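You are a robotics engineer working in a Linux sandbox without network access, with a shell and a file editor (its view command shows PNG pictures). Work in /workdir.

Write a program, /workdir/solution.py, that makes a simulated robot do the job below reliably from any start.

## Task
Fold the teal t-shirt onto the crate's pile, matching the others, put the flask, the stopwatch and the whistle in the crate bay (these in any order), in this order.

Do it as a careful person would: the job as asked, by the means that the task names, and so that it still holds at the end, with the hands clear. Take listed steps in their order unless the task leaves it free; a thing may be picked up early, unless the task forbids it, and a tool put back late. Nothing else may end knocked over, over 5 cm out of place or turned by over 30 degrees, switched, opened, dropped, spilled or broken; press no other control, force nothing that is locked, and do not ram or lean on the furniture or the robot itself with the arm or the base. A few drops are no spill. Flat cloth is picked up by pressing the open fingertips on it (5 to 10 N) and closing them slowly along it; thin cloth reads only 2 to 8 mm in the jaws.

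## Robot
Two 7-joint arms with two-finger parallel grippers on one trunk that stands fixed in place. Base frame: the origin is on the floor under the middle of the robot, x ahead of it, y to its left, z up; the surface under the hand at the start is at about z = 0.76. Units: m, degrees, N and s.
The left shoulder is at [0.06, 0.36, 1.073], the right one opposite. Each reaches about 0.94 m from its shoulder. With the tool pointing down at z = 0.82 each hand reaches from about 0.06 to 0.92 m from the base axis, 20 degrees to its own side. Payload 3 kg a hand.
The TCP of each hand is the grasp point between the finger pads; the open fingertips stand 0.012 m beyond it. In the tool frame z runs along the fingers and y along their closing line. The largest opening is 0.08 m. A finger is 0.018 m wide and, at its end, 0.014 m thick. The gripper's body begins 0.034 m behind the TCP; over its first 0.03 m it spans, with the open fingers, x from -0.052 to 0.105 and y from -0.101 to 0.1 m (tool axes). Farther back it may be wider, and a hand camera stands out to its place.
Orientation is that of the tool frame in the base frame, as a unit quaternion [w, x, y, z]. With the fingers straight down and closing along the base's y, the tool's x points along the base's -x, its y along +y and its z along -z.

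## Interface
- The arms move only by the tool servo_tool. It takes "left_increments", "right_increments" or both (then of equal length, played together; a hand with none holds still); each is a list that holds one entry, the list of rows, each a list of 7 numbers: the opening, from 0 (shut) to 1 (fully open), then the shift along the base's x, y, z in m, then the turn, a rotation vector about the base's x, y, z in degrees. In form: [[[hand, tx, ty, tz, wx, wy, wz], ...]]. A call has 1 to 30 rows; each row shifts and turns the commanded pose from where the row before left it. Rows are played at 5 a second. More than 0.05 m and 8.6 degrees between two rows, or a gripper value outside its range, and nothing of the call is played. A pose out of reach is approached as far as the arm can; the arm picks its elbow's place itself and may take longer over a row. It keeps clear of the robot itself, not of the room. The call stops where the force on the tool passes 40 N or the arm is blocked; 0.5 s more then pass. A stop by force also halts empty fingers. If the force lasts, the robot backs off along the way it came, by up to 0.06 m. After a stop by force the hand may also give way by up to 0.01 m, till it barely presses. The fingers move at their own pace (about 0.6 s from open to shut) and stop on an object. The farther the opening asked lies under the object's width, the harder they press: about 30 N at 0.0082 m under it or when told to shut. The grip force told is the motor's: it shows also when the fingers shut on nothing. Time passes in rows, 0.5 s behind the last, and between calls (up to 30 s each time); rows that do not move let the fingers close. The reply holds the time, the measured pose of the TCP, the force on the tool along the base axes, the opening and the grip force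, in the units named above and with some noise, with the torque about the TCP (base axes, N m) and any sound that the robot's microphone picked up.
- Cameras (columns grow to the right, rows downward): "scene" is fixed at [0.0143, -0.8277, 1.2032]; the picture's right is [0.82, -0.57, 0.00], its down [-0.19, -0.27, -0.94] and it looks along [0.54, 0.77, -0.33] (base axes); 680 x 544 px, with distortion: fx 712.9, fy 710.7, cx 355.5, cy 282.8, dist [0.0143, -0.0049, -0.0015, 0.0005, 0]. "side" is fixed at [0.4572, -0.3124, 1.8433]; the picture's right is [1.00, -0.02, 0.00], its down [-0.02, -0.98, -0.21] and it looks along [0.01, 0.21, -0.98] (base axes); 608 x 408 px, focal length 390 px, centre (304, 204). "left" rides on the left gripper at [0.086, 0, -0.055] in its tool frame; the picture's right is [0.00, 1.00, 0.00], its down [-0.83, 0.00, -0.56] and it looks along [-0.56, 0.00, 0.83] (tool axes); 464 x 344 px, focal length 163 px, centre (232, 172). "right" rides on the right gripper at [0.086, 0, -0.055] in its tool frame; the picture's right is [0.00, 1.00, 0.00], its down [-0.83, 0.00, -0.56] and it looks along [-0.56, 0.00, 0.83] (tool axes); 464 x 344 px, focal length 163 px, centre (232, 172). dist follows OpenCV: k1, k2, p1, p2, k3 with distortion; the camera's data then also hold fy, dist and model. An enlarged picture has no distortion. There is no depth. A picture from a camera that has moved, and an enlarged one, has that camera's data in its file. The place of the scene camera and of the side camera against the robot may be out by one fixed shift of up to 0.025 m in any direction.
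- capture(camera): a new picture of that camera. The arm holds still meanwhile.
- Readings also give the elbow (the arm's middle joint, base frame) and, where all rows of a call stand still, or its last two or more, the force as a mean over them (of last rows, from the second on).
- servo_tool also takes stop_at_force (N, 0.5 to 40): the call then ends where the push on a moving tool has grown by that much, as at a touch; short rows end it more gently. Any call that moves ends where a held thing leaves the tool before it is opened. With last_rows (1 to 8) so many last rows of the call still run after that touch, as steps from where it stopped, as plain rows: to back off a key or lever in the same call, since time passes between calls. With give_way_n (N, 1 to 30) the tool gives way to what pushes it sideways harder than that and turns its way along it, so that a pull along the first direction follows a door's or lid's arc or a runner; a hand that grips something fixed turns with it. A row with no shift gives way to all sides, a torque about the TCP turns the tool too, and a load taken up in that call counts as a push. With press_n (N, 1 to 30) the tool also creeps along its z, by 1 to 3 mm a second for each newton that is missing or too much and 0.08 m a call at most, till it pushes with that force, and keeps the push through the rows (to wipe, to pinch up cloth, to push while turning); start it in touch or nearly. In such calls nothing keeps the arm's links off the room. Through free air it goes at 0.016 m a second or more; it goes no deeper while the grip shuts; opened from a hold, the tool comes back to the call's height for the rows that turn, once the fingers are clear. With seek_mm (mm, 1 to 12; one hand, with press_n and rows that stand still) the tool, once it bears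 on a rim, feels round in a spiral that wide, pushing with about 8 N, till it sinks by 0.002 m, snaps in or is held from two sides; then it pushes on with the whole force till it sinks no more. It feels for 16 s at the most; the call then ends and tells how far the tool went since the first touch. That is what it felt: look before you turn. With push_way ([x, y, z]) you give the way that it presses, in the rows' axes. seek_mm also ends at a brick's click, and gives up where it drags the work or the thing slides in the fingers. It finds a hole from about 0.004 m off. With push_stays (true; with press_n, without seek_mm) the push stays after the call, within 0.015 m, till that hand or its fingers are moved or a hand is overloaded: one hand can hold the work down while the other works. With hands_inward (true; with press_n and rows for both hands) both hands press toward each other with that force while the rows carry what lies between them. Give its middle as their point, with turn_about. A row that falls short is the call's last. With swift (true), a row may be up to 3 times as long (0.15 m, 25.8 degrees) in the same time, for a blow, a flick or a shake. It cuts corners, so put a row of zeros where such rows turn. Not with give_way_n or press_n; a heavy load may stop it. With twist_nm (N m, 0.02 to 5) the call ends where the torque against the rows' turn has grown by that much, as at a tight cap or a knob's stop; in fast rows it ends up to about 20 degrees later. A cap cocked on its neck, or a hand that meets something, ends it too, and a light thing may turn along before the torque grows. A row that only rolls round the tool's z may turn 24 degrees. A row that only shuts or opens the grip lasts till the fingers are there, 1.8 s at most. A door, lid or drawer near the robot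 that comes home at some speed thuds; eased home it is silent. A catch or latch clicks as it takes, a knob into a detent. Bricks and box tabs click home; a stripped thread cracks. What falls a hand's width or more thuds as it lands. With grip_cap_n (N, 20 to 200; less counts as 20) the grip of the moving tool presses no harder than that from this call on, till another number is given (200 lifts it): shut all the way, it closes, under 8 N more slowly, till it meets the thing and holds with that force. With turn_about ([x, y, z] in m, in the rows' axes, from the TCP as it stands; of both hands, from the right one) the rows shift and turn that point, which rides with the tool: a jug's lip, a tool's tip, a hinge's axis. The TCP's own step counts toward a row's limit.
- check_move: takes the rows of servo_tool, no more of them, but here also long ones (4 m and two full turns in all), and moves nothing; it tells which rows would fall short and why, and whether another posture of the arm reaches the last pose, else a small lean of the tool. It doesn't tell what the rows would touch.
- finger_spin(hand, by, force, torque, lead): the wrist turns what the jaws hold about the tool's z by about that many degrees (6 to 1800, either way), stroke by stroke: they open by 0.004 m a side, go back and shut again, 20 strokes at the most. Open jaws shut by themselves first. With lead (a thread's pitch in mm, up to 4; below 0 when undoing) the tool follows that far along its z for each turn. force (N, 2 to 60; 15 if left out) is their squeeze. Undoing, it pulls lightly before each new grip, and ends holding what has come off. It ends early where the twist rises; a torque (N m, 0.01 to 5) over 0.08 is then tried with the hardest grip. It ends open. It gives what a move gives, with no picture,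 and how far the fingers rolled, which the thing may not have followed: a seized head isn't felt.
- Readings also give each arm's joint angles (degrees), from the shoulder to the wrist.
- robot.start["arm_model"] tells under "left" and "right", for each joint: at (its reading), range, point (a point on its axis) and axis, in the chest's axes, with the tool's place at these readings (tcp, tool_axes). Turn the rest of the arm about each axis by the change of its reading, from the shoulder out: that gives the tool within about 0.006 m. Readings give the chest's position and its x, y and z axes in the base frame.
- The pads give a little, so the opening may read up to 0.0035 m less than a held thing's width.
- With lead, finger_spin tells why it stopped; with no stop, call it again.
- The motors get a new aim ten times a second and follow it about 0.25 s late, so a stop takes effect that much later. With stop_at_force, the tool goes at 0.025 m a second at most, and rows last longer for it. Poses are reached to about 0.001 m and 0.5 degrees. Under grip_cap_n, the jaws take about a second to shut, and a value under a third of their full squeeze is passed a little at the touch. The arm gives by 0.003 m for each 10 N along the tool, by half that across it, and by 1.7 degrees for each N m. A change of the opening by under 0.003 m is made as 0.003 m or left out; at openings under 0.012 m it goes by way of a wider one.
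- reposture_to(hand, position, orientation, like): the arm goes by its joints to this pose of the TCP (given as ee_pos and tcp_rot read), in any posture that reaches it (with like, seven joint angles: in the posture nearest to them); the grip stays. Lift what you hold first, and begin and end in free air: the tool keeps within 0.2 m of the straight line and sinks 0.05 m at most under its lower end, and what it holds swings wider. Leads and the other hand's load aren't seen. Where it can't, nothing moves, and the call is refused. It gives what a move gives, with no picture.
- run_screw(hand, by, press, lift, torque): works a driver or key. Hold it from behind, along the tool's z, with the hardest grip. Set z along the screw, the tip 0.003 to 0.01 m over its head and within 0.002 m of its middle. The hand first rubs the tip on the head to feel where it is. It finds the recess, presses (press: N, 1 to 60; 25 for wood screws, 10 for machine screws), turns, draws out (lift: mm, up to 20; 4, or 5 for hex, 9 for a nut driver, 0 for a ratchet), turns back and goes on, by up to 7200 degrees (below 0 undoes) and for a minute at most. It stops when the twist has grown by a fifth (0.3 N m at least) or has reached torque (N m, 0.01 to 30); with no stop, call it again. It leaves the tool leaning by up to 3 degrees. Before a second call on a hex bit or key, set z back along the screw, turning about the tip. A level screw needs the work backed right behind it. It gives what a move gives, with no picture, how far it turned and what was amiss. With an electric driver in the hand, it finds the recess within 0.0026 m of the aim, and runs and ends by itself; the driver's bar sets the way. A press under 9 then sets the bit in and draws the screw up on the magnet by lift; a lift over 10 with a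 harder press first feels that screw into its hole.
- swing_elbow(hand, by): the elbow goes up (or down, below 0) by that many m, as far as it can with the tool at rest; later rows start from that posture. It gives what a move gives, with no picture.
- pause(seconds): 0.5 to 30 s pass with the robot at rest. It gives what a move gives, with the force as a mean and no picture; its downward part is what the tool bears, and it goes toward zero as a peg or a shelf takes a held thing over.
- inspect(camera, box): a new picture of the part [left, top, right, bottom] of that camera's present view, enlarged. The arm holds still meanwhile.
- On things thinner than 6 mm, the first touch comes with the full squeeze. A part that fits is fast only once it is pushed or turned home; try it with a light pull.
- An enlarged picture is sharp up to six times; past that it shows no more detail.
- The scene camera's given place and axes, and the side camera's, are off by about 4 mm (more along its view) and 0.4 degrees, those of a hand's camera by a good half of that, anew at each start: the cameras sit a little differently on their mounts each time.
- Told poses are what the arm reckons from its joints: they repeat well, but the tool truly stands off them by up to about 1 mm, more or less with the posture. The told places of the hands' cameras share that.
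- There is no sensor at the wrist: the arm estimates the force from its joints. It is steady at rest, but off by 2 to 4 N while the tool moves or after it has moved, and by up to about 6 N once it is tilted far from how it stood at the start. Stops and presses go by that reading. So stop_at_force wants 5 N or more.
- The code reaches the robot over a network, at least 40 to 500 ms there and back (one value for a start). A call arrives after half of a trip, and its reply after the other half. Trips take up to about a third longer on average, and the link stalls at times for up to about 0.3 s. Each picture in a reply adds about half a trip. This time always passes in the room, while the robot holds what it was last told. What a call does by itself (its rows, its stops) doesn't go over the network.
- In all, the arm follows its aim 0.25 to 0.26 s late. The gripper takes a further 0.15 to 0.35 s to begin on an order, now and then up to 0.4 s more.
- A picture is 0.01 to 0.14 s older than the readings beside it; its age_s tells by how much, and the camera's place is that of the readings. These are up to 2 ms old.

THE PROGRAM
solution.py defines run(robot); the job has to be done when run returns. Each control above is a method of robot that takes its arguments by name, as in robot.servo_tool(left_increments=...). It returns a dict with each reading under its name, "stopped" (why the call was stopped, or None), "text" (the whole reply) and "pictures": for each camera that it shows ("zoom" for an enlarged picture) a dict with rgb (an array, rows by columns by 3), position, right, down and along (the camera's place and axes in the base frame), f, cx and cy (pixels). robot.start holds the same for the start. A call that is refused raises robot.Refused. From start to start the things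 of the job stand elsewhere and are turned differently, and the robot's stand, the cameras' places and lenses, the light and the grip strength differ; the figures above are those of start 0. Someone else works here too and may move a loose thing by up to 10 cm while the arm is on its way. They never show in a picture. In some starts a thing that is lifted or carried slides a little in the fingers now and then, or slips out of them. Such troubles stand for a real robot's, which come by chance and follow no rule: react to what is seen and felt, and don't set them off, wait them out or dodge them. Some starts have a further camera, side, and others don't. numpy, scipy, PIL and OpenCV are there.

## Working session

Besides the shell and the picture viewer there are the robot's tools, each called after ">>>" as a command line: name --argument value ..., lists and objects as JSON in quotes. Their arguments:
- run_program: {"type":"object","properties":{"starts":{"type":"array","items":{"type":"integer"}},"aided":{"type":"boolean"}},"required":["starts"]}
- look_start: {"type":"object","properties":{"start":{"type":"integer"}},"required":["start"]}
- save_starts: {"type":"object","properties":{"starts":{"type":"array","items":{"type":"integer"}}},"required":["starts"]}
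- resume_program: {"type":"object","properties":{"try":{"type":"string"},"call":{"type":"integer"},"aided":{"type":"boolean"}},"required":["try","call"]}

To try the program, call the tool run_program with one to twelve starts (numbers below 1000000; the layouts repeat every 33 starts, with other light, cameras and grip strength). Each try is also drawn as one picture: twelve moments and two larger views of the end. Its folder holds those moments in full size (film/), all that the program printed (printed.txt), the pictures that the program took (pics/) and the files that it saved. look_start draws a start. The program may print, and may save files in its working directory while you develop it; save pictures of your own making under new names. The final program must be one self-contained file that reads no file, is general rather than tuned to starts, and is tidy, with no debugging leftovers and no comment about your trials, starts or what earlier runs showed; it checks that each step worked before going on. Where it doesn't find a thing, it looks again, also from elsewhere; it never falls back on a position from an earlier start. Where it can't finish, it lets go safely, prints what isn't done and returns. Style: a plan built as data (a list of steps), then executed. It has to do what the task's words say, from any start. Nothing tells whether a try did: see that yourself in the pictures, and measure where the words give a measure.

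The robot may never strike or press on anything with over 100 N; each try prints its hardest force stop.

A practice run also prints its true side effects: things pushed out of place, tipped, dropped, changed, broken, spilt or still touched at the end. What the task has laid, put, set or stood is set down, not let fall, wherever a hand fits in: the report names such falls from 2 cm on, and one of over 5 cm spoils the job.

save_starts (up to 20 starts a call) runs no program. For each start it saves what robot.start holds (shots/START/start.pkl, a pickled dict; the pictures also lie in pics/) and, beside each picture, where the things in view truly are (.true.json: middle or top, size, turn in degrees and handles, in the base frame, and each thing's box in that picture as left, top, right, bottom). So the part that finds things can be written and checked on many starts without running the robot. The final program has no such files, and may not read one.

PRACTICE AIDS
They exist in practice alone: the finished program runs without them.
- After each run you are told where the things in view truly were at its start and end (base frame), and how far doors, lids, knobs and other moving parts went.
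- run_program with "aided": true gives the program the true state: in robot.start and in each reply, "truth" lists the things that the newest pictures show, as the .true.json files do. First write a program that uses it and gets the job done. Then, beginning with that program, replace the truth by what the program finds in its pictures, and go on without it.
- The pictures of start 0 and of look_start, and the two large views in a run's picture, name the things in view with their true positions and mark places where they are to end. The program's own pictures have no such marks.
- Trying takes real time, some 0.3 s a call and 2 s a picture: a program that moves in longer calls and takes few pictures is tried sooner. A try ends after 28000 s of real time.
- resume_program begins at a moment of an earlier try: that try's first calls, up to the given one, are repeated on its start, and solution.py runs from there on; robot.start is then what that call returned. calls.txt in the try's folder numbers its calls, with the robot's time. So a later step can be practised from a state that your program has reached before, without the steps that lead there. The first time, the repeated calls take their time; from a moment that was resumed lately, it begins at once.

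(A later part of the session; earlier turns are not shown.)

View /workdir/tmp/s0.png

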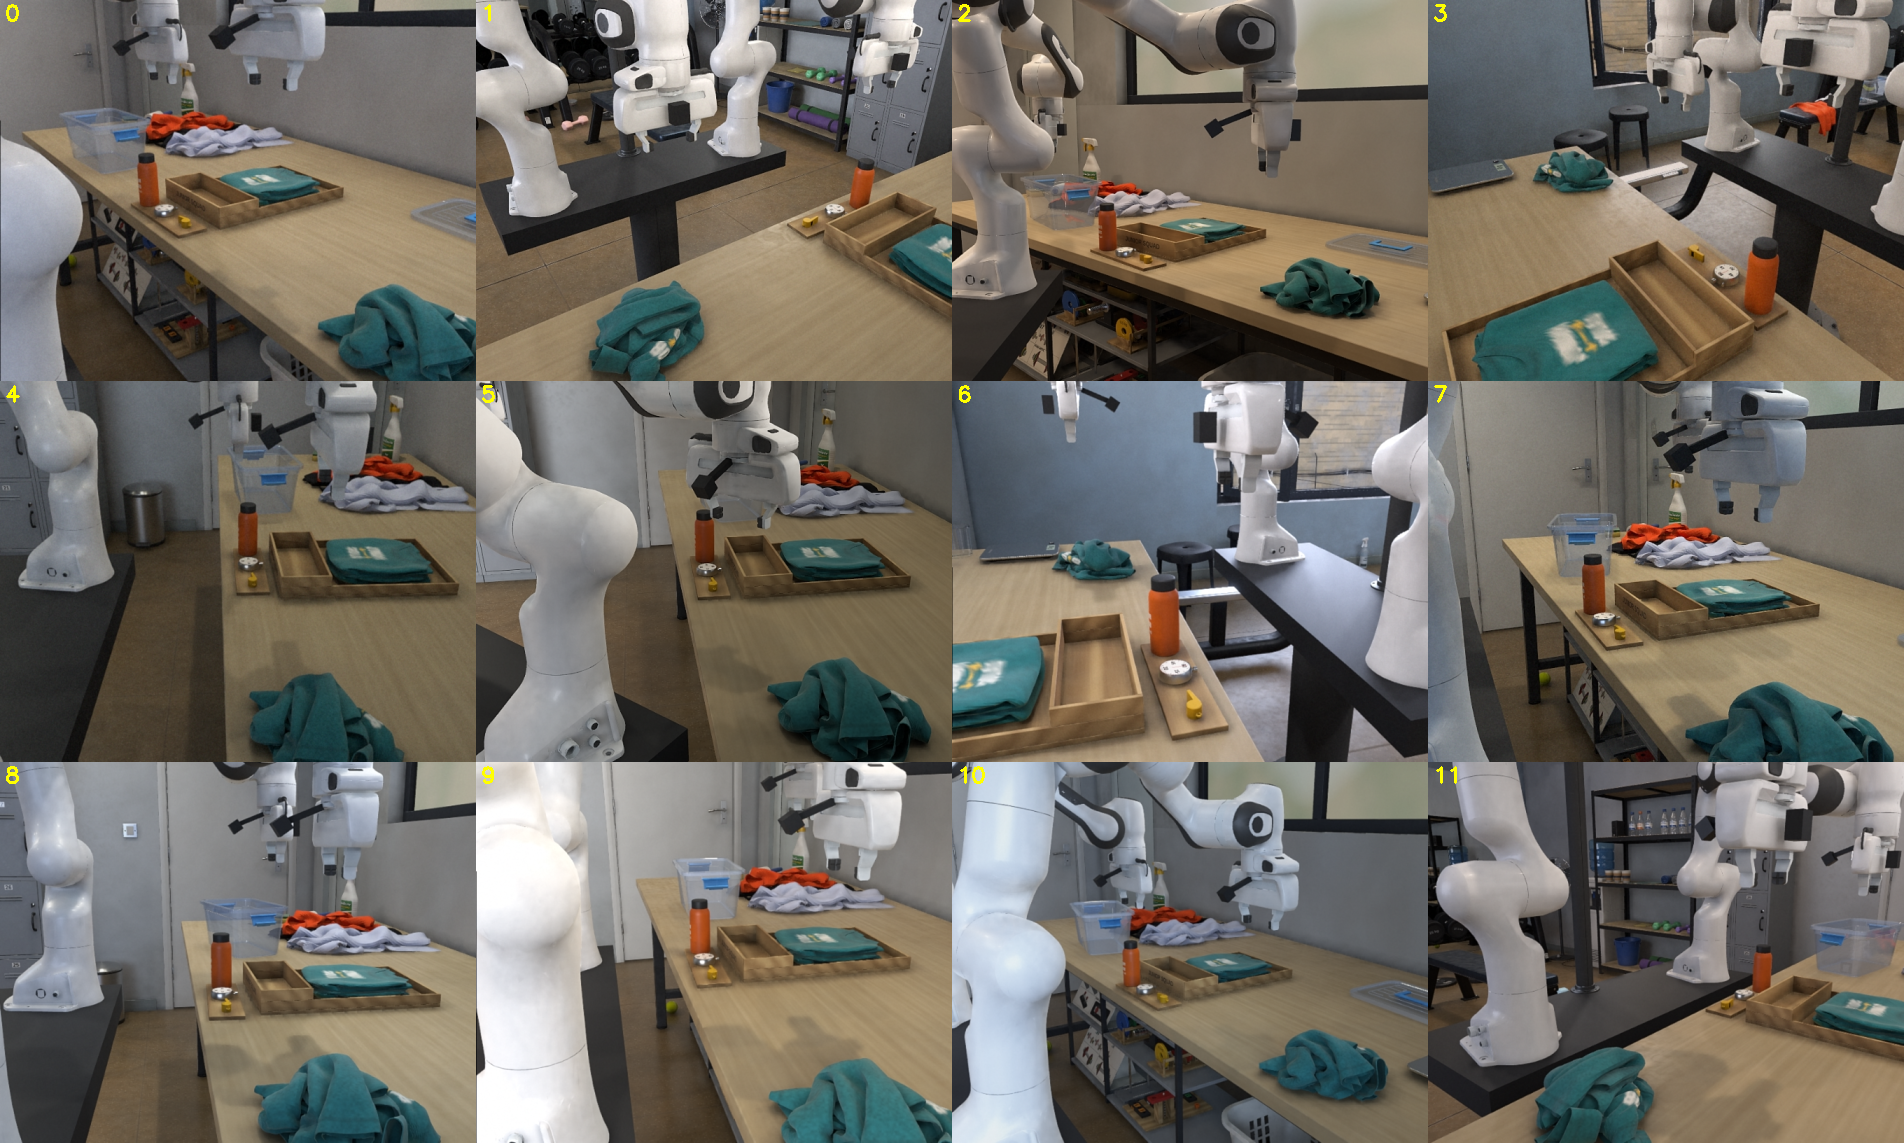

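View /workdir/tmp/s1.png

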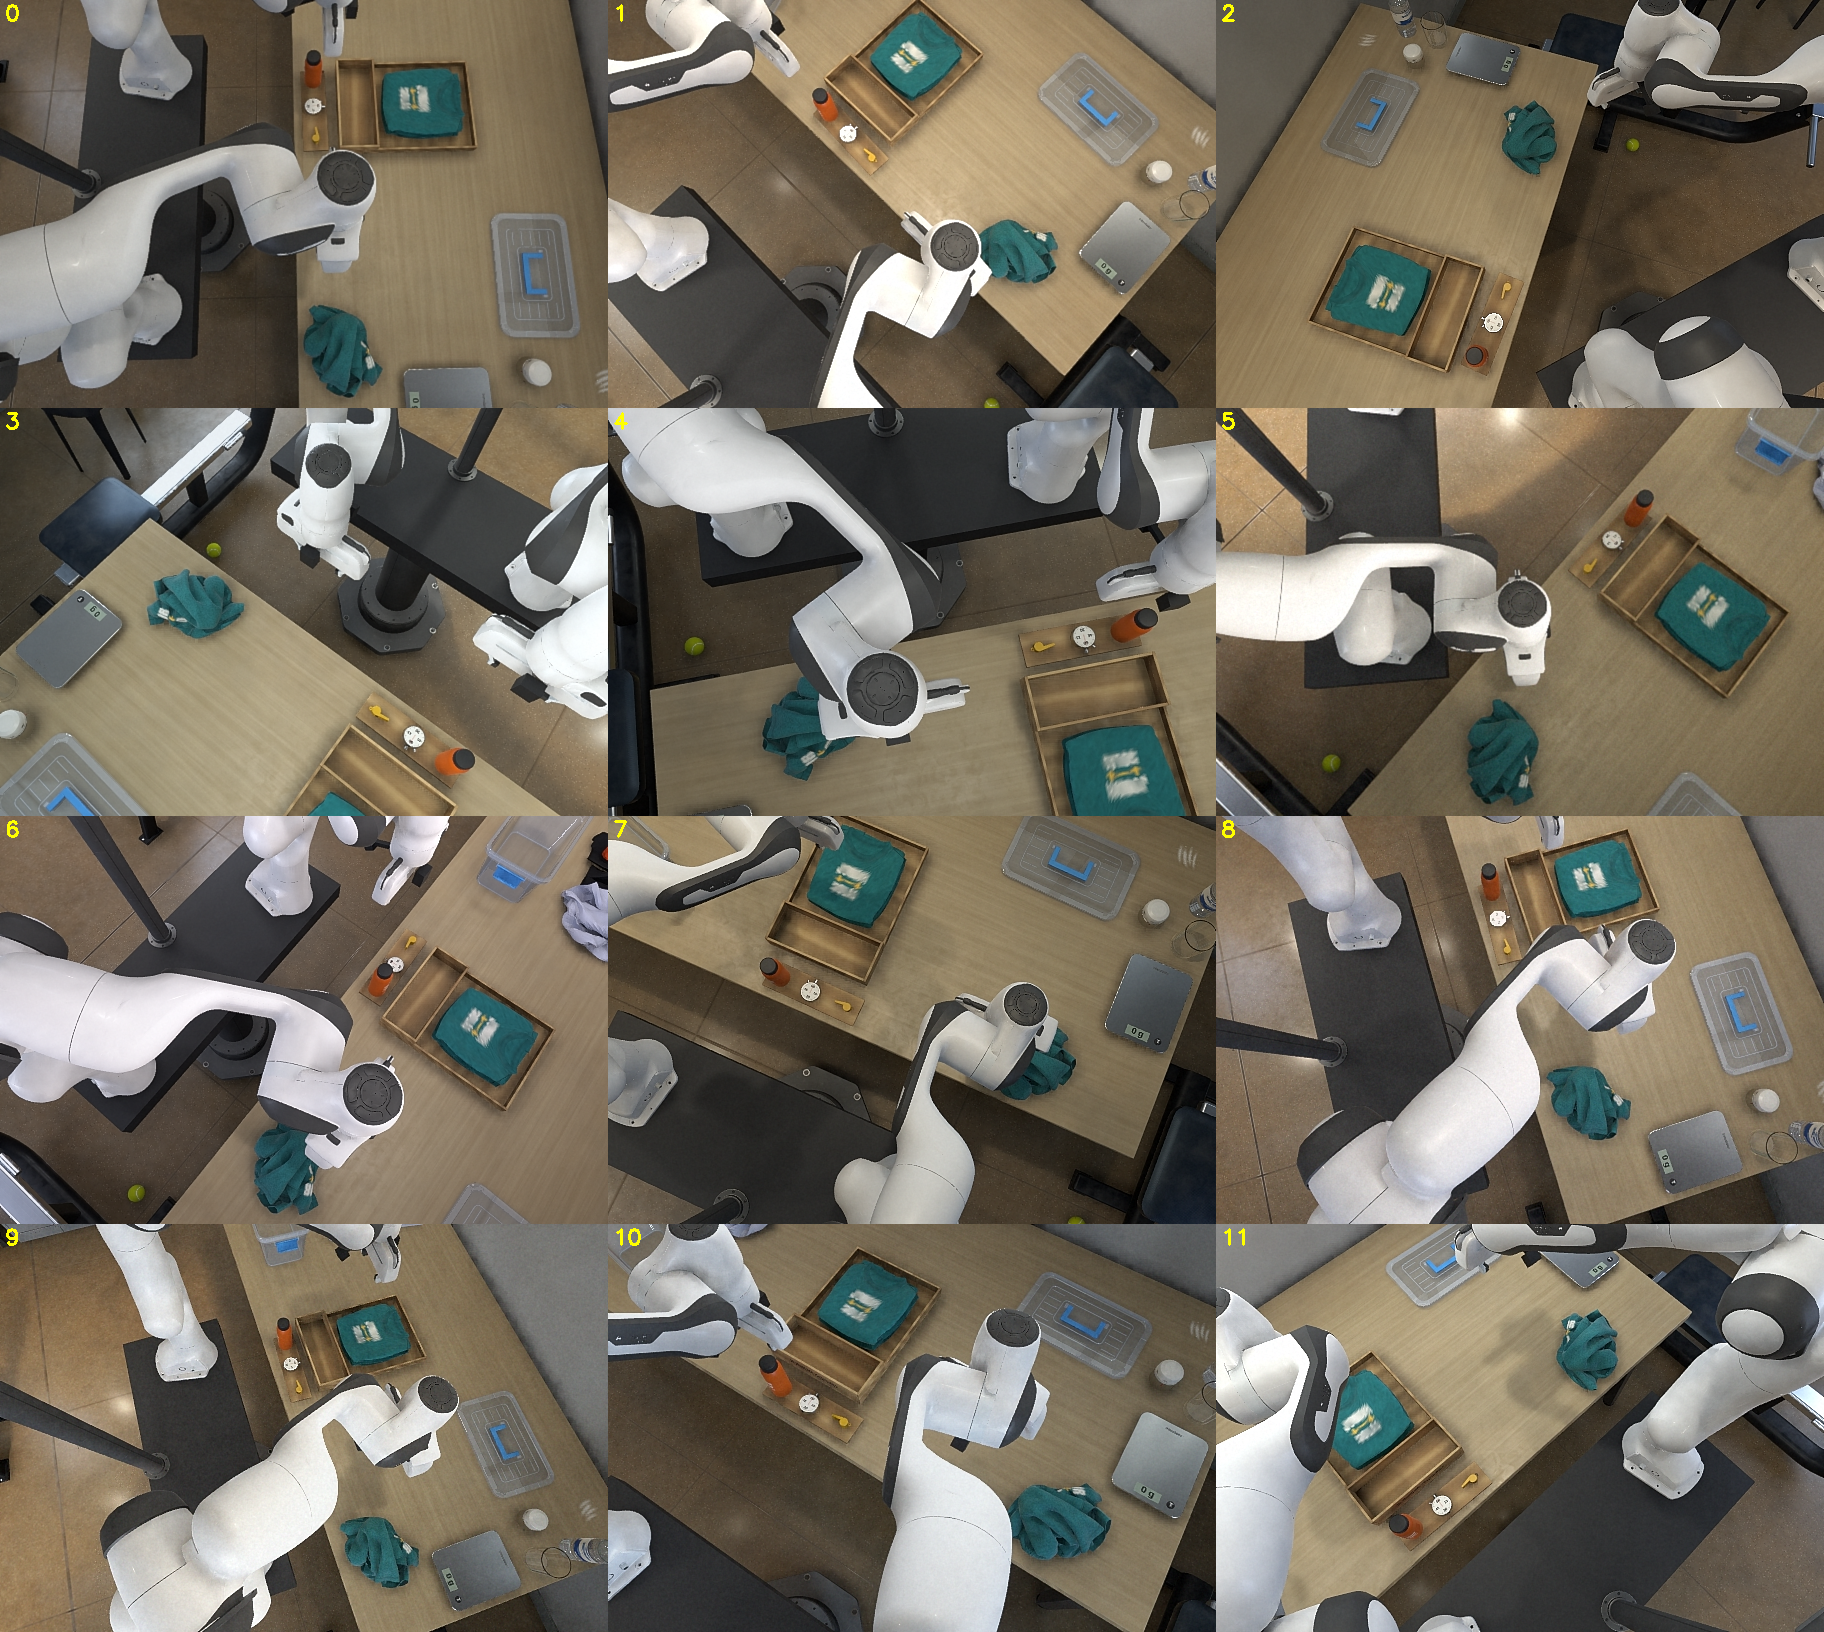

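```bash
cd /workdir; python3 - <<'E'
import json,glob,pickle,numpy as np
np.set_printoptions(precision=3,suppress=True,linewidth=200)
for s in range(36):
    th={}
    for f in glob.glob(f'/workdir/shots/{s}/pics/*.true.json'):
        for t in json.load(open(f))['things']: th.setdefault(t['name'],t)
    d=pickle.load(open(f'/workdir/shots/{s}/start.pkl','rb'))
    b=th['crate bay']; a=np.radians(b['yaw']+90); R=np.array([[np.cos(a),-np.sin(a)],[np.sin(a),np.cos(a)]]); o=np.array(b['top'][:2])
    L=lambda p:(np.array(p[:2])-o)@R
    t=th['teal t-shirt']
    nk=np.array(t['neck'][:2])-t['centre'][:2] if 'neck' in t else np.array([np.nan,np.nan])
    print(s,'side' in d['pictures'],'bay',o,b['yaw'],'robot in bay frame',L([0,0]),'shirt',np.array(t['centre'][:2]),L(t['centre']),'neck ang %.0f %.3f'%(np.degrees(np.arctan2(nk[1],nk[0])-a),np.hypot(*nk)),'flask',L(th['flask']['centre']), 'pile',(o+R@[0.196,0.004]), sorted(set(th)-{'crate bay','teal t-shirt','flask','stopwatch','whistle','gear board','squad crate','folded teal t-shirt','table box right latch'}))
    for c in ('scene','side'):
        if c in d['pictures']:
            p=d['pictures'][c]; print('        ',c,p['position'],p['along'],p['f'],p['rgb'].shape, end='')
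    print('   ',d['pictures']['left']['f'],d['pictures']['left']['rgb'].shape)
E
```

```text
0 True bay [0.636 0.21 ] -90.0 robot in bay frame [-0.636 -0.21 ] shirt [ 0.562 -0.477] [-0.074 -0.687] neck ang -21 0.103 flask [-0.125  0.093] pile [0.832 0.214] []
         scene [ 0.014 -0.828  1.203] [ 0.541  0.772 -0.333] 712.9 (544, 680, 3)         side [ 0.457 -0.312  1.843] [ 0.005  0.213 -0.977] 390.5 (408, 608, 3)    163.2 (344, 464, 3)
1 True bay [0.736 0.26 ] -90.0 robot in bay frame [-0.736 -0.26 ] shirt [ 0.706 -0.35 ] [-0.03 -0.61] neck ang -14 0.102 flask [-0.113  0.064] pile [0.932 0.264] []
         scene [ 1.223 -0.555  1.314] [-0.71   0.522 -0.473] 587.3 (544, 680, 3)         side [ 0.485 -0.178  1.852] [ 0.117  0.115 -0.987] 383.0 (408, 608, 3)    163.2 (344, 464, 3)
2 True bay [0.407 0.634] -45.0 robot in bay frame [-0.736 -0.161] shirt [0.787 0.192] [-0.044 -0.581] neck ang -26 0.102 flask [-0.117  0.078] pile [0.543 0.775] ['storage box']
         scene [ 0.521 -0.887  1.144] [ 0.022  0.987 -0.16 ] 758.2 (544, 680, 3)         side [0.232 0.514 1.901] [ 0.314 -0.16  -0.936] 410.3 (408, 608, 3)    163.2 (344, 464, 3)
3 True bay [0.736 0.31 ] -90.0 robot in bay frame [-0.736 -0.31 ] shirt [ 0.675 -0.328] [-0.061 -0.638] neck ang -21 0.103 flask [-0.123  0.083] pile [0.932 0.314] []
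         scene [1.044 0.774 1.24 ] [-0.502 -0.74  -0.449] 568.0 (544, 680, 3)         side [0.872 0.198 1.815] [-0.308 -0.237 -0.921] 443.2 (408, 608, 3)    163.2 (344, 464, 3)
4 True bay [0.586 0.31 ] -90.0 robot in bay frame [-0.586 -0.31 ] shirt [ 0.535 -0.278] [-0.051 -0.588] neck ang -12 0.102 flask [-0.115  0.104] pile [0.782 0.314] []
         scene [ 0.392 -0.848  1.3  ] [ 0.058  0.9   -0.432] 758.2 (544, 680, 3)         side [ 0.617 -0.067  1.864] [-0.244  0.046 -0.969] 513.2 (408, 608, 3)    163.2 (344, 464, 3)
5 True bay [ 0.704 -0.266] -135.0 robot in bay frame [-0.686 -0.31 ] shirt [ 0.294 -0.697] [ 0.015 -0.595] neck ang -8 0.102 flask [-0.115  0.091] pile [ 0.845 -0.402] []
         scene [-0.347 -0.923  1.27 ] [ 0.745  0.535 -0.398] 758.2 (544, 680, 3)         side [ 0.33  -0.602  1.94 ] [ 0.016  0.208 -0.978] 474.9 (408, 608, 3)    163.2 (344, 464, 3)
6 True bay [0.586 0.31 ] -90.0 robot in bay frame [-0.586 -0.31 ] shirt [ 0.566 -0.286] [-0.02  -0.596] neck ang -8 0.102 flask [-0.119 -0.059] pile [0.782 0.314] []
         scene [0.583 0.923 1.12 ] [-0.242 -0.918 -0.315] 638.7 (544, 680, 3)         side [ 0.566 -0.239  1.837] [-0.185  0.239 -0.953] 400.0 (408, 608, 3)    163.2 (344, 464, 3)
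7 True bay [0.536 0.06 ] -90.0 robot in bay frame [-0.536 -0.06 ] shirt [ 0.465 -0.539] [-0.071 -0.599] neck ang -7 0.103 flask [-0.126  0.072] pile [0.732 0.064] []
         scene [ 0.081 -1.004  1.118] [ 0.41   0.881 -0.236] 758.2 (544, 680, 3)         side [ 0.253 -0.297  2.178] [ 0.126  0.056 -0.991] 560.5 (408, 608, 3)    163.2 (344, 464, 3)
8 True bay [0.536 0.26 ] -90.0 robot in bay frame [-0.536 -0.26 ] shirt [ 0.498 -0.35 ] [-0.038 -0.61 ] neck ang -14 0.102 flask [-0.119  0.063] pile [0.732 0.264] []
         scene [ 0.271 -0.925  1.106] [ 0.144  0.967 -0.212] 758.2 (544, 680, 3)         side [ 0.314 -0.249  1.847] [ 0.049  0.156 -0.987] 383.5 (408, 608, 3)    163.2 (344, 464, 3)
9 True bay [0.487 0.212] -91.0 robot in bay frame [-0.483 -0.22 ] shirt [ 0.432 -0.471] [-0.043 -0.684] neck ang -13 0.103 flask [-0.114  0.071] pile [0.683 0.213] []
         scene [ 0.168 -0.922  1.15 ] [ 0.223  0.922 -0.317] 730.2 (544, 680, 3)         side [ 0.255 -0.341  1.806] [ 0.092  0.275 -0.957] 329.6 (408, 608, 3)    163.2 (344, 464, 3)
10 True bay [0.687 0.22 ] -90.0 robot in bay frame [-0.687 -0.22 ] shirt [ 0.628 -0.461] [-0.059 -0.681] neck ang -8 0.102 flask [-0.126  0.051] pile [0.883 0.224] []
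         scene [-0.105 -1.121  1.239] [ 0.524  0.811 -0.259] 758.2 (544, 680, 3)         side [ 0.27  -0.296  1.806] [ 0.316  0.2   -0.927] 460.9 (408, 608, 3)    163.2 (344, 464, 3)
11 True bay [0.436 0.16 ] -90.0 robot in bay frame [-0.436 -0.16 ] shirt [ 0.376 -0.439] [-0.06  -0.599] neck ang -3 0.102 flask [-0.122  0.081] pile [0.632 0.164] []
         scene [ 0.8   -0.826  1.109] [-0.589  0.776 -0.226] 588.4 (544, 680, 3)         side [0.066 0.097 1.782] [ 0.243 -0.225 -0.944] 403.1 (408, 608, 3)    163.2 (344, 464, 3)
12 True bay [0.636 0.66 ] -90.0 robot in bay frame [-0.636 -0.66 ] shirt [0.576 0.059] [-0.06  -0.601] neck ang -13 0.103 flask [-0.126  0.056] pile [0.832 0.664] []
         scene [ 0.842 -0.548  1.192] [-0.448  0.841 -0.303] 758.2 (544, 680, 3)         side [0.663 0.041 1.874] [-0.259  0.297 -0.919] 414.3 (408, 608, 3)    163.2 (344, 464, 3)
13 True bay [0.736 0.31 ] -90.0 robot in bay frame [-0.736 -0.31 ] shirt [ 0.694 -0.268] [-0.042 -0.578] neck ang -29 0.102 flask [-0.115  0.067] pile [0.932 0.314] []
         scene [0.087 0.795 1.125] [ 0.615 -0.756 -0.223] 679.4 (544, 680, 3)         side [ 0.645 -0.002  1.877] [-0.054 -0.029 -0.998] 448.8 (408, 608, 3)    163.2 (344, 464, 3)
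14 True bay [0.387 0.108] -89.0 robot in bay frame [-0.389 -0.101] shirt [ 0.316 -0.574] [-0.083 -0.681] neck ang -9 0.102 flask [-0.11   0.087] pile [0.583 0.115] []
         scene [ 0.074 -1.009  1.245] [ 0.257  0.871 -0.42 ] 683.7 (544, 680, 3)         side [ 0.057 -0.377  1.817] [ 0.249  0.238 -0.939] 531.7 (408, 608, 3)    163.2 (344, 464, 3)
15 True bay [0.636 0.16 ] -90.0 robot in bay frame [-0.636 -0.16 ] shirt [ 0.571 -0.526] [-0.065 -0.686] neck ang -14 0.102 flask [-0.138 -0.037] pile [0.832 0.164] []
         scene [0.823 0.689 1.24 ] [-0.467 -0.76  -0.452] 556.5 (544, 680, 3)         side [ 0.343 -0.305  1.831] [ 0.129  0.178 -0.976] 369.6 (408, 608, 3)    163.2 (344, 464, 3)
16 True bay [0.686 0.26 ] -90.0 robot in bay frame [-0.686 -0.26 ] shirt [ 0.626 -0.313] [-0.06  -0.573] neck ang -6 0.102 flask [-0.123  0.062] pile [0.882 0.264] []
         scene [ 1.175 -0.579  1.275] [-0.72   0.55  -0.423] 587.9 (544, 680, 3)         side [ 0.64  -0.046  1.867] [-0.093 -0.049 -0.995] 440.2 (408, 608, 3)    163.2 (344, 464, 3)
17 True bay [0.686 0.21 ] -90.0 robot in bay frame [-0.686 -0.21 ] shirt [ 0.623 -0.491] [-0.063 -0.701] neck ang -21 0.102 flask [-0.112  0.204] pile [0.882 0.214] []
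         scene [ 0.304 -0.899  1.168] [ 0.301  0.887 -0.349] 725.4 (544, 680, 3)         side [ 0.577 -0.223  1.859] [-0.068  0.136 -0.988] 347.1 (408, 608, 3)    163.2 (344, 464, 3)
18 True bay [0.486 0.197] -91.0 robot in bay frame [-0.482 -0.205] shirt [ 0.431 -0.458] [-0.044 -0.656] neck ang -20 0.102 flask [-0.133  0.075] pile [0.682 0.198] []
         scene [ 0.146 -1.201  1.421] [ 0.175  0.888 -0.425] 758.2 (544, 680, 3)         side [ 0.335 -0.211  1.839] [ 0.043  0.201 -0.979] 325.2 (408, 608, 3)    163.2 (344, 464, 3)
19 True bay [0.736 0.26 ] -90.0 robot in bay frame [-0.736 -0.26 ] shirt [ 0.66  -0.413] [-0.076 -0.673] neck ang -17 0.102 flask [-0.111  0.083] pile [0.932 0.264] []
         scene [0.969 0.771 1.228] [-0.443 -0.783 -0.436] 568.9 (544, 680, 3)         side [ 0.678 -0.19   1.848] [-0.109  0.122 -0.987] 406.6 (408, 608, 3)    163.2 (344, 464, 3)
20 True bay [0.436 0.06 ] -90.0 robot in bay frame [-0.436 -0.06 ] shirt [ 0.421 -0.547] [-0.015 -0.607] neck ang -15 0.103 flask [-0.128  0.103] pile [0.632 0.064] []
         scene [-0.088 -1.294  1.444] [ 0.349  0.839 -0.418] 758.2 (544, 680, 3)         side [ 0.308 -0.423  1.83 ] [-0.023  0.191 -0.981] 359.1 (408, 608, 3)    163.2 (344, 464, 3)
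21 True bay [0.736 0.26 ] -90.0 robot in bay frame [-0.736 -0.26 ] shirt [ 0.703 -0.329] [-0.033 -0.589] neck ang 0 0.102 flask [-0.12  0.06] pile [0.932 0.264] []
         scene [ 0.275 -0.855  1.163] [ 0.383  0.881 -0.277] 758.2 (544, 680, 3)         side [ 0.797 -0.227  1.819] [-0.26   0.175 -0.95 ] 489.0 (408, 608, 3)    163.2 (344, 464, 3)
22 True bay [0.736 0.26 ] -90.0 robot in bay frame [-0.736 -0.26 ] shirt [ 0.658 -0.408] [-0.078 -0.668] neck ang -15 0.102 flask [-0.123  0.068] pile [0.932 0.264] []
         scene [ 1.102 -0.7    1.259] [-0.606  0.668 -0.432] 631.1 (544, 680, 3)         side [ 0.567 -0.227  1.847] [-0.018  0.171 -0.985] 389.4 (408, 608, 3)    163.2 (344, 464, 3)
23 True bay [0.586 0.21 ] -90.0 robot in bay frame [-0.586 -0.21 ] shirt [ 0.574 -0.38 ] [-0.012 -0.59 ] neck ang -19 0.102 flask [-0.132  0.081] pile [0.782 0.214] []
         scene [ 0.053 -0.84   1.253] [ 0.462  0.81  -0.36 ] 733.9 (544, 680, 3)         side [ 0.535 -0.318  1.824] [-0.122  0.208 -0.971] 395.6 (408, 608, 3)    163.2 (344, 464, 3)
24 True bay [0.686 0.41 ] -90.0 robot in bay frame [-0.686 -0.41 ] shirt [ 0.631 -0.195] [-0.055 -0.605] neck ang -11 0.103 flask [-0.132  0.086] pile [0.882 0.414] []
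         scene [ 0.795 -0.781  1.131] [-0.368  0.896 -0.248] 758.2 (544, 680, 3)         side [ 0.578 -0.135  1.864] [-0.048  0.194 -0.98 ] 401.5 (408, 608, 3)    163.2 (344, 464, 3)
25 True bay [ 0.74  -0.301] -135.0 robot in bay frame [-0.736 -0.31 ] shirt [ 0.198 -0.753] [-0.064 -0.703] neck ang -12 0.102 flask [-0.13   0.086] pile [ 0.881 -0.437] []
         scene [-0.333 -0.853  1.247] [ 0.796  0.445 -0.409] 708.5 (544, 680, 3)         side [ 0.371 -0.454  1.883] [ 0.03   0.023 -0.999] 365.9 (408, 608, 3)    163.2 (344, 464, 3)
26 True bay [0.636 0.263] -89.0 robot in bay frame [-0.64  -0.252] shirt [ 0.562 -0.439] [-0.086 -0.701] neck ang -13 0.102 flask [-0.117  0.071] pile [0.832 0.27 ] []
         scene [ 0.144 -0.859  1.17 ] [ 0.408  0.856 -0.317] 758.2 (544, 680, 3)         side [ 0.357 -0.195  1.857] [ 0.15   0.132 -0.98 ] 398.2 (408, 608, 3)    163.2 (344, 464, 3)
27 True bay [0.386 0.01 ] -90.0 robot in bay frame [-0.386 -0.01 ] shirt [ 0.315 -0.65 ] [-0.071 -0.66 ] neck ang -13 0.103 flask [-0.125  0.082] pile [0.582 0.014] ['kitchen scale', 'kitchen scale tare button']
         scene [0.901 0.765 1.279] [-0.565 -0.75  -0.345] 758.2 (544, 680, 3)         side [-0.2   -0.26   2.117] [ 0.354  0.001 -0.935] 560.5 (408, 608, 3)    163.2 (344, 464, 3)
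28 True bay [ 0.436 -0.14 ] -90.0 robot in bay frame [-0.436  0.14 ] shirt [ 0.363 -0.738] [-0.073 -0.598] neck ang -17 0.102 flask [-0.136  0.031] pile [ 0.632 -0.136] []
         scene [ 0.244 -1.19   1.296] [ 0.103  0.865 -0.491] 674.9 (544, 680, 3)         side [ 0.134 -0.146  1.788] [ 0.219 -0.244 -0.945] 341.8 (408, 608, 3)    163.2 (344, 464, 3)
29 True bay [0.436 0.26 ] -90.0 robot in bay frame [-0.436 -0.26 ] shirt [ 0.375 -0.438] [-0.061 -0.698] neck ang -19 0.102 flask [-0.116  0.051] pile [0.632 0.264] []
         scene [ 0.515 -0.882  1.191] [-0.332  0.863 -0.381] 684.8 (544, 680, 3)         side [ 0.595 -0.216  1.8  ] [-0.357  0.153 -0.921] 514.2 (408, 608, 3)    163.2 (344, 464, 3)
30 True bay [0.636 0.26 ] -90.0 robot in bay frame [-0.636 -0.26 ] shirt [ 0.576 -0.397] [-0.06  -0.657] neck ang -21 0.102 flask [-0.129  0.075] pile [0.832 0.264] []
         scene [ 0.879 -0.774  1.286] [-0.499  0.736 -0.457] 676.0 (544, 680, 3)         side [ 0.491 -0.124  1.869] [ 0.001  0.054 -0.999] 370.9 (408, 608, 3)    163.2 (344, 464, 3)
31 True bay [0.536 0.26 ] -90.0 robot in bay frame [-0.536 -0.26 ] shirt [ 0.473 -0.419] [-0.063 -0.679] neck ang -4 0.102 flask [-0.106  0.036] pile [0.732 0.264] []
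         scene [ 0.365 -0.895  1.208] [ 0.014  0.916 -0.401] 720.7 (544, 680, 3)         side [ 0.385 -0.1    1.867] [-0.025  0.026 -0.999] 378.9 (408, 608, 3)    163.2 (344, 464, 3)
32 True bay [0.486 0.31 ] -90.0 robot in bay frame [-0.486 -0.31 ] shirt [ 0.444 -0.26 ] [-0.042 -0.57 ] neck ang -18 0.103 flask [-0.113  0.065] pile [0.682 0.314] []
         scene [0.912 0.706 1.197] [-0.593 -0.7   -0.397] 602.4 (544, 680, 3)         side [ 0.277 -0.134  1.876] [ 0.056  0.098 -0.994] 344.8 (408, 608, 3)    163.2 (344, 464, 3)
33 True bay [0.636 0.21 ] -90.0 robot in bay frame [-0.636 -0.21 ] shirt [ 0.562 -0.477] [-0.074 -0.687] neck ang -21 0.103 flask [-0.125  0.092] pile [0.832 0.214] []
         scene [ 0.274 -0.926  1.226] [ 0.259  0.884 -0.39 ] 716.0 (544, 680, 3)         side [ 0.311 -0.236  1.847] [ 0.201  0.138 -0.97 ] 435.9 (408, 608, 3)    163.2 (344, 464, 3)
34 True bay [0.736 0.26 ] -90.0 robot in bay frame [-0.736 -0.26 ] shirt [ 0.706 -0.35 ] [-0.03 -0.61] neck ang -14 0.102 flask [-0.113  0.064] pile [0.932 0.264] []
         scene [ 0.172 -0.777  1.262] [ 0.495  0.778 -0.386] 745.0 (544, 680, 3)         side [ 0.49  -0.275  1.829] [ 0.097  0.221 -0.971] 356.6 (408, 608, 3)    163.2 (344, 464, 3)
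35 True bay [0.407 0.634] -45.0 robot in bay frame [-0.736 -0.161] shirt [0.787 0.192] [-0.044 -0.581] neck ang -26 0.102 flask [-0.117  0.078] pile [0.543 0.775] ['storage box']
         scene [ 1.172 -0.125  1.181] [-0.815  0.448 -0.367] 708.2 (544, 680, 3)         side [0.261 0.465 1.91 ] [ 0.284 -0.134 -0.949] 408.2 (408, 608, 3)    163.2 (344, 464, 3)
```

```bash
cd /workdir; mkdir -p dev; cat > dev/base0.py <<'E'
import time, pickle, json
import numpy as np, cv2
from scipy.spatial.transform import Rotation as Rot, Slerp

DOWN = np.diag([-1.0, 1.0, -1.0])
def rz(a): return Rot.from_euler('z', a, degrees=True).as_matrix()
def ry(a): return Rot.from_euler('y', a, degrees=True).as_matrix()
def rx(a): return Rot.from_euler('x', a, degrees=True).as_matrix()
def q2m(q): return Rot.from_quat([q[1], q[2], q[3], q[0]]).as_matrix()

class Bot:
    def __init__(s, robot):
        s.r = robot; s.last = robot.start; s.grip = {'left': 1.0, 'right': 1.0}; s.t0 = time.time(); s.n = 0
    def pos(s, h): return np.array(s.last[h + '_ee_pos'])
    def rot(s, h): return q2m(s.last[h + '_tcp_rot'])
    def note(s, tag, rep):
        if 'left_ee_pos' in rep: s.last = rep
        print('[%s] real %.1f sim %s stop=%s' % (tag, time.time() - s.t0, rep.get('time_s'), rep.get('stopped')),
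              *['%s p%s w%.4f f%s' % (h[0], np.round(s.pos(h), 3), s.last[h + '_width'], s.last[h + '_force']) for h in ('left', 'right')], list(rep.get('pictures', {})), flush=True)
        for t in rep.get('truth', []):
            if t['name'] == 'teal t-shirt': print('     ', {k: v for k, v in t.items() if k not in ('name', 'box')})
    def move(s, left=None, right=None, step=0.04, turn=8.0, hold=0, tag='move', **kw):
        goals = {h: g for h, g in (('left', left), ('right', right)) if g is not None}
        n = 1; D = {}
        for h, g in goals.items():
            p = s.pos(h) if g[0] is None else np.array(g[0], float)
            R = s.rot(h) if len(g) < 2 or g[1] is None else g[1]
            if len(g) > 2: s.grip[h] = g[2]
            d = p - s.pos(h); w = Rot.from_matrix(R @ s.rot(h).T).as_rotvec(degrees=True)
            D[h] = (d, w); n = max(n, int(np.ceil(np.linalg.norm(d) / step)), int(np.ceil(np.linalg.norm(w) / turn)))
        rows = {h: [[s.grip[h], *(d / n), *(w / n)]] * n + [[s.grip[h], 0, 0, 0, 0, 0, 0]] * hold for h, (d, w) in D.items()}
        return s.play(rows, tag, **kw)
    def play(s, rows, tag='play', **kw):
        n = len(next(iter(rows.values())))
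        for i in range(0, n, 30):
            rep = s.r.servo_tool(**{h + '_increments': [[[float(x) for x in r] for r in v[i:i + 30]]] for h, v in rows.items()}, **kw)
            s.note(tag, rep)
            if rep['stopped']: break
        return rep
    def keep(s, name, pic, rep):
        s.n += 1
        pickle.dump({'pic': pic, 'truth': rep.get('truth'), 'read': {k: v for k, v in s.last.items() if k not in ('pictures', 'truth')}}, open('%02d_%s.pkl' % (s.n, name), 'wb'))
    def capture(s, cam):
        rep = s.r.capture(camera=cam); s.note('capture ' + cam, rep); s.keep(cam, rep['pictures'][cam], rep); return rep['pictures'][cam]
    def inspect(s, cam, box):
        rep = s.r.inspect(camera=cam, box=[int(b) for b in box]); s.note('inspect ' + cam, rep); s.keep('z' + cam, rep['pictures']['zoom'], rep); return rep['pictures']['zoom']

def project(pic, P):
    d = np.asarray(P, float) - pic['position']
    z = d @ pic['along']
    return np.stack([pic['cx'] + pic['f'] * (d @ pic['right']) / z, pic['cy'] + pic['f'] * (d @ pic['down']) / z], -1)
def truth(rep, name):
    return next(t for t in rep['truth'] if t['name'] == name)
E
cat > dev/p1.py <<'E'
def run(robot):
    b = Bot(robot)
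    sh = truth(robot.start, 'teal t-shirt'); c = np.array(sh['centre'])
    bay = np.array(truth(robot.start, 'crate bay')['top'])
    pile = bay + [0.196, 0, 0.04]
    R = ry(34) @ DOWN
    rep = b.move(left=([pile[0] - 0.08, pile[1], 1.02], ry(15) @ DOWN), right=([c[0], c[1], 1.0], R))
    print(rep['text'])
    p = b.capture('left'); u = project(p, pile)
    z = b.inspect('left', [u[0] - 100, u[1] - 80, u[0] + 100, u[1] + 80]); print({k: (v if k != 'rgb' else v.shape) for k, v in z.items()})
    p = b.capture('right'); u = project(p, c)
    z = b.inspect('right', [u[0] - 110, u[1] - 100, u[0] + 110, u[1] + 100]); print({k: (v if k != 'rgb' else v.shape) for k, v in z.items()})
    b.move(left=([0.45, 0.25, 1.15], DOWN), right=([c[0], c[1], 0.9], DOWN))
    b.move(right=([c[0], c[1], 0.80], DOWN), step=0.02)
    b.move(right=(None, None, 0.0), hold=5)
    b.move(right=([c[0], c[1], 1.1], DOWN))
    b.move(right=([0.55, -0.25, 1.5], DOWN), left=([0.35, 0.3, 1.2], rz(-60) @ ry(-50) @ DOWN))
    b.capture('left'); b.capture('scene'); b.capture('side')
    rep = robot.pause(seconds=5); b.note('pause', rep); print(rep['text'])
    b.capture('left'); b.capture('scene')
E
cat dev/base0.py dev/p1.py > solution.py
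```

```text
(no output)
```

>>> run_program --starts '[0]' --aided true

```text
start 0: the program ran to its end; ended at 28 s after 16 calls; force stops 0; side effects: js tee is still touched; picture: runs/003_start0/film.png
truly, at the start (base frame, m): teal t-shirt middle [0.562, -0.477, 0.79], its own corners (two of the hem, then the upper outer ends) [[0.487, -0.447, 0.762], [0.548, -0.504, 0.765], [0.54, -0.56, 0.761], [0.518, -0.381, 0.761]], the middle of its top edge [0.658, -0.513, 0.769], 18% lying open; flask middle [0.511, 0.303, 0.836], turned -97.0 degrees; crate bay top [0.636, 0.21, 0.768], turned -90.0 degrees; stopwatch middle [0.513, 0.213, 0.778], turned -89.0 degrees; whistle middle [0.511, 0.123, 0.778], turned -77.0 degrees; gear board middle [0.512, 0.21, 0.764], turned -89.0 degrees; squad crate middle [0.78, 0.21, 0.787], turned -90.0 degrees; folded teal t-shirt middle [0.832, 0.214, 0.799], turned -89.0 degrees; folded teal t-shirt middle [0.83, 0.211, 0.778], turned -91.0 degrees; table box right latch middle [0.588, 0.619, 0.879], turned to 148.0 degrees (shut 0.0, open 150.0)
truly, at the end (base frame, m): teal t-shirt middle [0.554, -0.278, 1.371], its own corners (two of the hem, then the upper outer ends) [[0.484, -0.302, 1.311], [0.526, -0.308, 1.369], [0.589, -0.356, 1.299], [0.541, -0.226, 1.195]], the middle of its top edge [0.626, -0.293, 1.269], 12% lying open; flask middle [0.511, 0.303, 0.836], turned -97.0 degrees; crate bay top [0.636, 0.21, 0.768], turned -90.0 degrees; stopwatch middle [0.513, 0.213, 0.778], turned -89.0 degrees; whistle middle [0.511, 0.123, 0.778], turned -77.0 degrees
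truly, parts that move: table box right latch turns from 0 (shut) to 150 (open) degrees: 148 at the start, 148 to 148 on the way, 148 at the end; kitchen scale tare button slides from 0 (shut) to 2 (open) mm: -0 at the start, -0 to -0 on the way, -0 at the end
 [[0.595, -0.367, 1.31], [0.623, -0.22, 1.261], [0.474, -0.241, 1.383], [0.468, -0.324, 1.356]], 'top_z': 1.481, 'own_corners': [[0.484, -0.302, 1.311], [0.526, -0.308, 1.369], [0.589, -0.356, 1.299], [0.54, -0.226, 1.195]], 'lies_open': 0.12, 'neck': [0.625, -0.293, 1.269]}
[pause] real 294.2 sim 27.0 stop=None l p[0.356 0.297 1.196] w0.0801 f[1.9, -1.4, 1.3] r p[ 0.551 -0.275  1.456] w0.0124 f[-0.1, 0.7, -0.5] []
      {'centre': [0.554, -0.278, 1.371], 'corners': [[0.595, -0.367, 1.309], [0.623, -0.22, 1.261], [0.474, -0.241, 1.383], [0.468, -0.324, 1.356]], 'top_z': 1.481, 'own_corners': [[0.484, -0.302, 1.311], [0.526, -0.308, 1.369], [0.589, -0.356, 1.299], [0.541, -0.226, 1.195]], 'lies_open': 0.12, 'neck': [0.626, -0.293, 1.269]}
time_s: 27.0
left_ee_pos: [0.3563, 0.2967, 1.1964]
left_tcp_rot: [0.34, 0.422, 0.817, -0.198]
left_force: [1.9, -1.4, 1.3]
left_mean force: [2.25, -1.32, 1.08]
left_ft_torque: [0.34, 0.12, -0.06]
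left_width: 0.0801
left_grasp_force: 0.0
left_joint angles: [25.0, -73.0, -24.3, 163.7, 11.0, 54.1, -48.1]
left_elbow: [-0.1799, 0.5089, 1.2371]
right_ee_pos: [0.5514, -0.2752, 1.4557]
right_tcp_rot: [-0.003, 0.003, 1.0, 0.001]
right_force: [-0.1, 0.7, -0.5]
right_mean force: [-0.15, 0.69, -0.55]
right_ft_torque: [-0.06, 0.06, -0.02]
right_width: 0.0124
right_grasp_force: 27.2
right_joint angles: [7.4, 20.3, 4.9, 26.7, -2.2, 133.3, 10.9]
right_elbow: [0.2441, -0.329, 1.341]
chest position: [-0.0001, -0.0001, 1.0731]
chest axes: [[1.0, 0.0, 0.0], [0.0, 1.0, 0.0], [0.0, 0.0, 1.0]]
[capture left] real 298.7 sim None stop=None l p[0.356 0.297 1.196] w0.0801 f[1.9, -1.4, 1.3] r p[ 0.551 -0.275  1.456] w0.0124 f[-0.1, 0.7, -0.5] ['left']
      {'centre': [0.554, -0.278, 1.371], 'corners': [[0.595, -0.367, 1.31], [0.623, -0.22, 1.261], [0.474, -0.241, 1.383], [0.468, -0.324, 1.356]], 'top_z': 1.481, 'own_corners': [[0.484, -0.302, 1.311], [0.526, -0.308, 1.369], [0.589, -0.356, 1.299], [0.541, -0.226, 1.195]], 'lies_open': 0.12, 'neck': [0.626, -0.293, 1.269]}
[capture scene] real 304.0 sim None stop=None l p[0.356 0.297 1.196] w0.0801 f[1.9, -1.4, 1.3] r p[ 0.551 -0.275  1.456] w0.0124 f[-0.1, 0.7, -0.5] ['scene']
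      {'centre': [0.554, -0.278, 1.371], 'corners': [[0.595, -0.367, 1.31], [0.623, -0.22, 1.261], [0.474, -0.241, 1.383], [0.468, -0.324, 1.356]], 'top_z': 1.481, 'own_corners': [[0.484, -0.302, 1.311], [0.526, -0.308, 1.369], [0.589, -0.356, 1.299], [0.541, -0.226, 1.195]], 'lies_open': 0.12, 'neck': [0.626, -0.293, 1.269]}
```

```bash
ls /workdir
```

```text
dev
pics
runs
shots
solution.py
start0
tmp
tools_sheet.py
```

```bash
cd /workdir/runs/003_start0; ls . pics film; cat calls.txt; grep '^\[' printed.txt | cut -c1-220; grep "^{" printed.txt
```

```text
.:
01_left.pkl
02_zleft.pkl
03_right.pkl
04_zright.pkl
05_left.pkl
06_scene.pkl
07_side.pkl
08_left.pkl
09_scene.pkl
calls.txt
film
film.png
pics
printed.txt
solution.py

film:
00_0s.png
01_8s.png
02_8s.png
03_14s.png
04_20s.png
05_20s.png
06_21s.png
07_21s.png
08_27s.png
09_28s.png
10_28s.png
11_28s.png

pics:
000_left.json
000_left.png
000_right.json
000_right.png
000_scene.json
000_scene.png
000_side.json
000_side.png
002_left.json
002_left.png
003_zoom.json
003_zoom.png
004_right.json
004_right.png
005_zoom.json
005_zoom.png
014_left.json
014_left.png
015_scene.json
015_scene.png
016_side.json
016_side.png
019_left.json
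019_left.png
020_scene.json
020_scene.png
1 3.1 s servo_tool
2 3.3 s capture
3 3.6 s inspect
4 3.9 s capture
5 4.2 s inspect
6 7.6 s servo_tool
7 9.3 s servo_tool
8 14.1 s servo_tool
9 16.4 s servo_tool
10 20.4 s servo_tool
11 20.6 s capture
12 20.9 s capture
13 21.2 s capture
14 27.0 s pause
15 27.2 s capture
16 27.6 s capture
[move] real 4.0 sim 3.1 stop=None l p[0.752 0.21  1.02 ] w0.0801 f[0.9, -1.4, -1.3] r p[ 0.562 -0.476  1.001] w0.0801 f[0.8, -0.2, -0.4] []
[capture left] real 5.0 sim None stop=None l p[0.752 0.21  1.02 ] w0.0801 f[0.9, -1.4, -1.3] r p[ 0.562 -0.476  1.001] w0.0801 f[0.8, -0.2, -0.4] ['left']
[inspect left] real 5.9 sim None stop=None l p[0.752 0.21  1.02 ] w0.0801 f[0.9, -1.4, -1.3] r p[ 0.562 -0.476  1.001] w0.0801 f[0.8, -0.2, -0.4] ['zoom']
[capture right] real 6.9 sim None stop=None l p[0.752 0.21  1.02 ] w0.0801 f[0.9, -1.4, -1.3] r p[ 0.562 -0.476  1.001] w0.0801 f[0.8, -0.2, -0.4] ['right']
[inspect right] real 7.7 sim None stop=None l p[0.752 0.21  1.02 ] w0.0801 f[0.9, -1.4, -1.3] r p[ 0.562 -0.476  1.001] w0.0801 f[0.8, -0.2, -0.4] ['zoom']
[move] real 10.9 sim 7.6 stop=None l p[0.451 0.25  1.15 ] w0.0801 f[-0.5, -2.7, 0.7] r p[ 0.562 -0.478  0.899] w0.0801 f[1.0, 1.0, 0.7] []
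[move] real 25.0 sim 9.3 stop=None l p[0.451 0.25  1.15 ] w0.0801 f[-0.6, -2.1, 1.5] r p[ 0.562 -0.478  0.802] w0.0799 f[-1.2, 0.9, 3.1] []
[move] real 111.6 sim 14.1 stop=None l p[0.451 0.25  1.15 ] w0.0801 f[-0.4, -2.3, 1.1] r p[ 0.562 -0.477  0.801] w0.0128 f[-0.5, -0.1, 1.7] []
[move] real 151.2 sim 16.4 stop=None l p[0.451 0.25  1.15 ] w0.0801 f[-1.4, -2.5, 0.3] r p[ 0.562 -0.477  1.099] w0.0124 f[0.7, 1.2, -0.7] []
[move] real 209.5 sim 20.4 stop=None l p[0.356 0.297 1.196] w0.0801 f[2.3, -1.3, 1.1] r p[ 0.552 -0.275  1.456] w0.0124 f[0.0, 0.7, -0.6] []
[capture left] real 214.4 sim None stop=None l p[0.356 0.297 1.196] w0.0801 f[2.3, -1.3, 1.1] r p[ 0.552 -0.275  1.456] w0.0124 f[0.0, 0.7, -0.6] ['left']
[capture scene] real 220.0 sim None stop=None l p[0.356 0.297 1.196] w0.0801 f[2.3, -1.3, 1.1] r p[ 0.552 -0.275  1.456] w0.0124 f[0.0, 0.7, -0.6] ['scene']
[capture side] real 224.8 sim None stop=None l p[0.356 0.297 1.196] w0.0801 f[2.3, -1.3, 1.1] r p[ 0.552 -0.275  1.456] w0.0124 f[0.0, 0.7, -0.6] ['side']
[pause] real 294.2 sim 27.0 stop=None l p[0.356 0.297 1.196] w0.0801 f[1.9, -1.4, 1.3] r p[ 0.551 -0.275  1.456] w0.0124 f[-0.1, 0.7, -0.5] []
[capture left] real 298.7 sim None stop=None l p[0.356 0.297 1.196] w0.0801 f[1.9, -1.4, 1.3] r p[ 0.551 -0.275  1.456] w0.0124 f[-0.1, 0.7, -0.5] ['left']
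[capture scene] real 304.0 sim None stop=None l p[0.356 0.297 1.196] w0.0801 f[1.9, -1.4, 1.3] r p[ 0.551 -0.275  1.456] w0.0124 f[-0.1, 0.7, -0.5] ['scene']
{'position': array([0.6834, 0.2091, 1.0956]), 'right': array([-7.e-04,  1.e+00,  2.e-03]), 'down': array([0.9449, 0.    , 0.3274]), 'along': array([ 0.3274,  0.0021, -0.9449]), 'f': 351.0, 'cx': 232.0, 'cy': 122.6, 'age_s': 0.039, 'rgb': (344, 464, 3)}
{'position': array([ 0.5214, -0.4761,  1.0936]), 'right': array([-0.0052,  1.    ,  0.0023]), 'down': array([1.    , 0.0052, 0.0061]), 'along': array([ 0.0061,  0.0023, -1.    ]), 'f': 280.8, 'cx': 233.7, 'cy': 137.6, 'age_s': 0.037, 'rgb': (344, 464, 3)}
```

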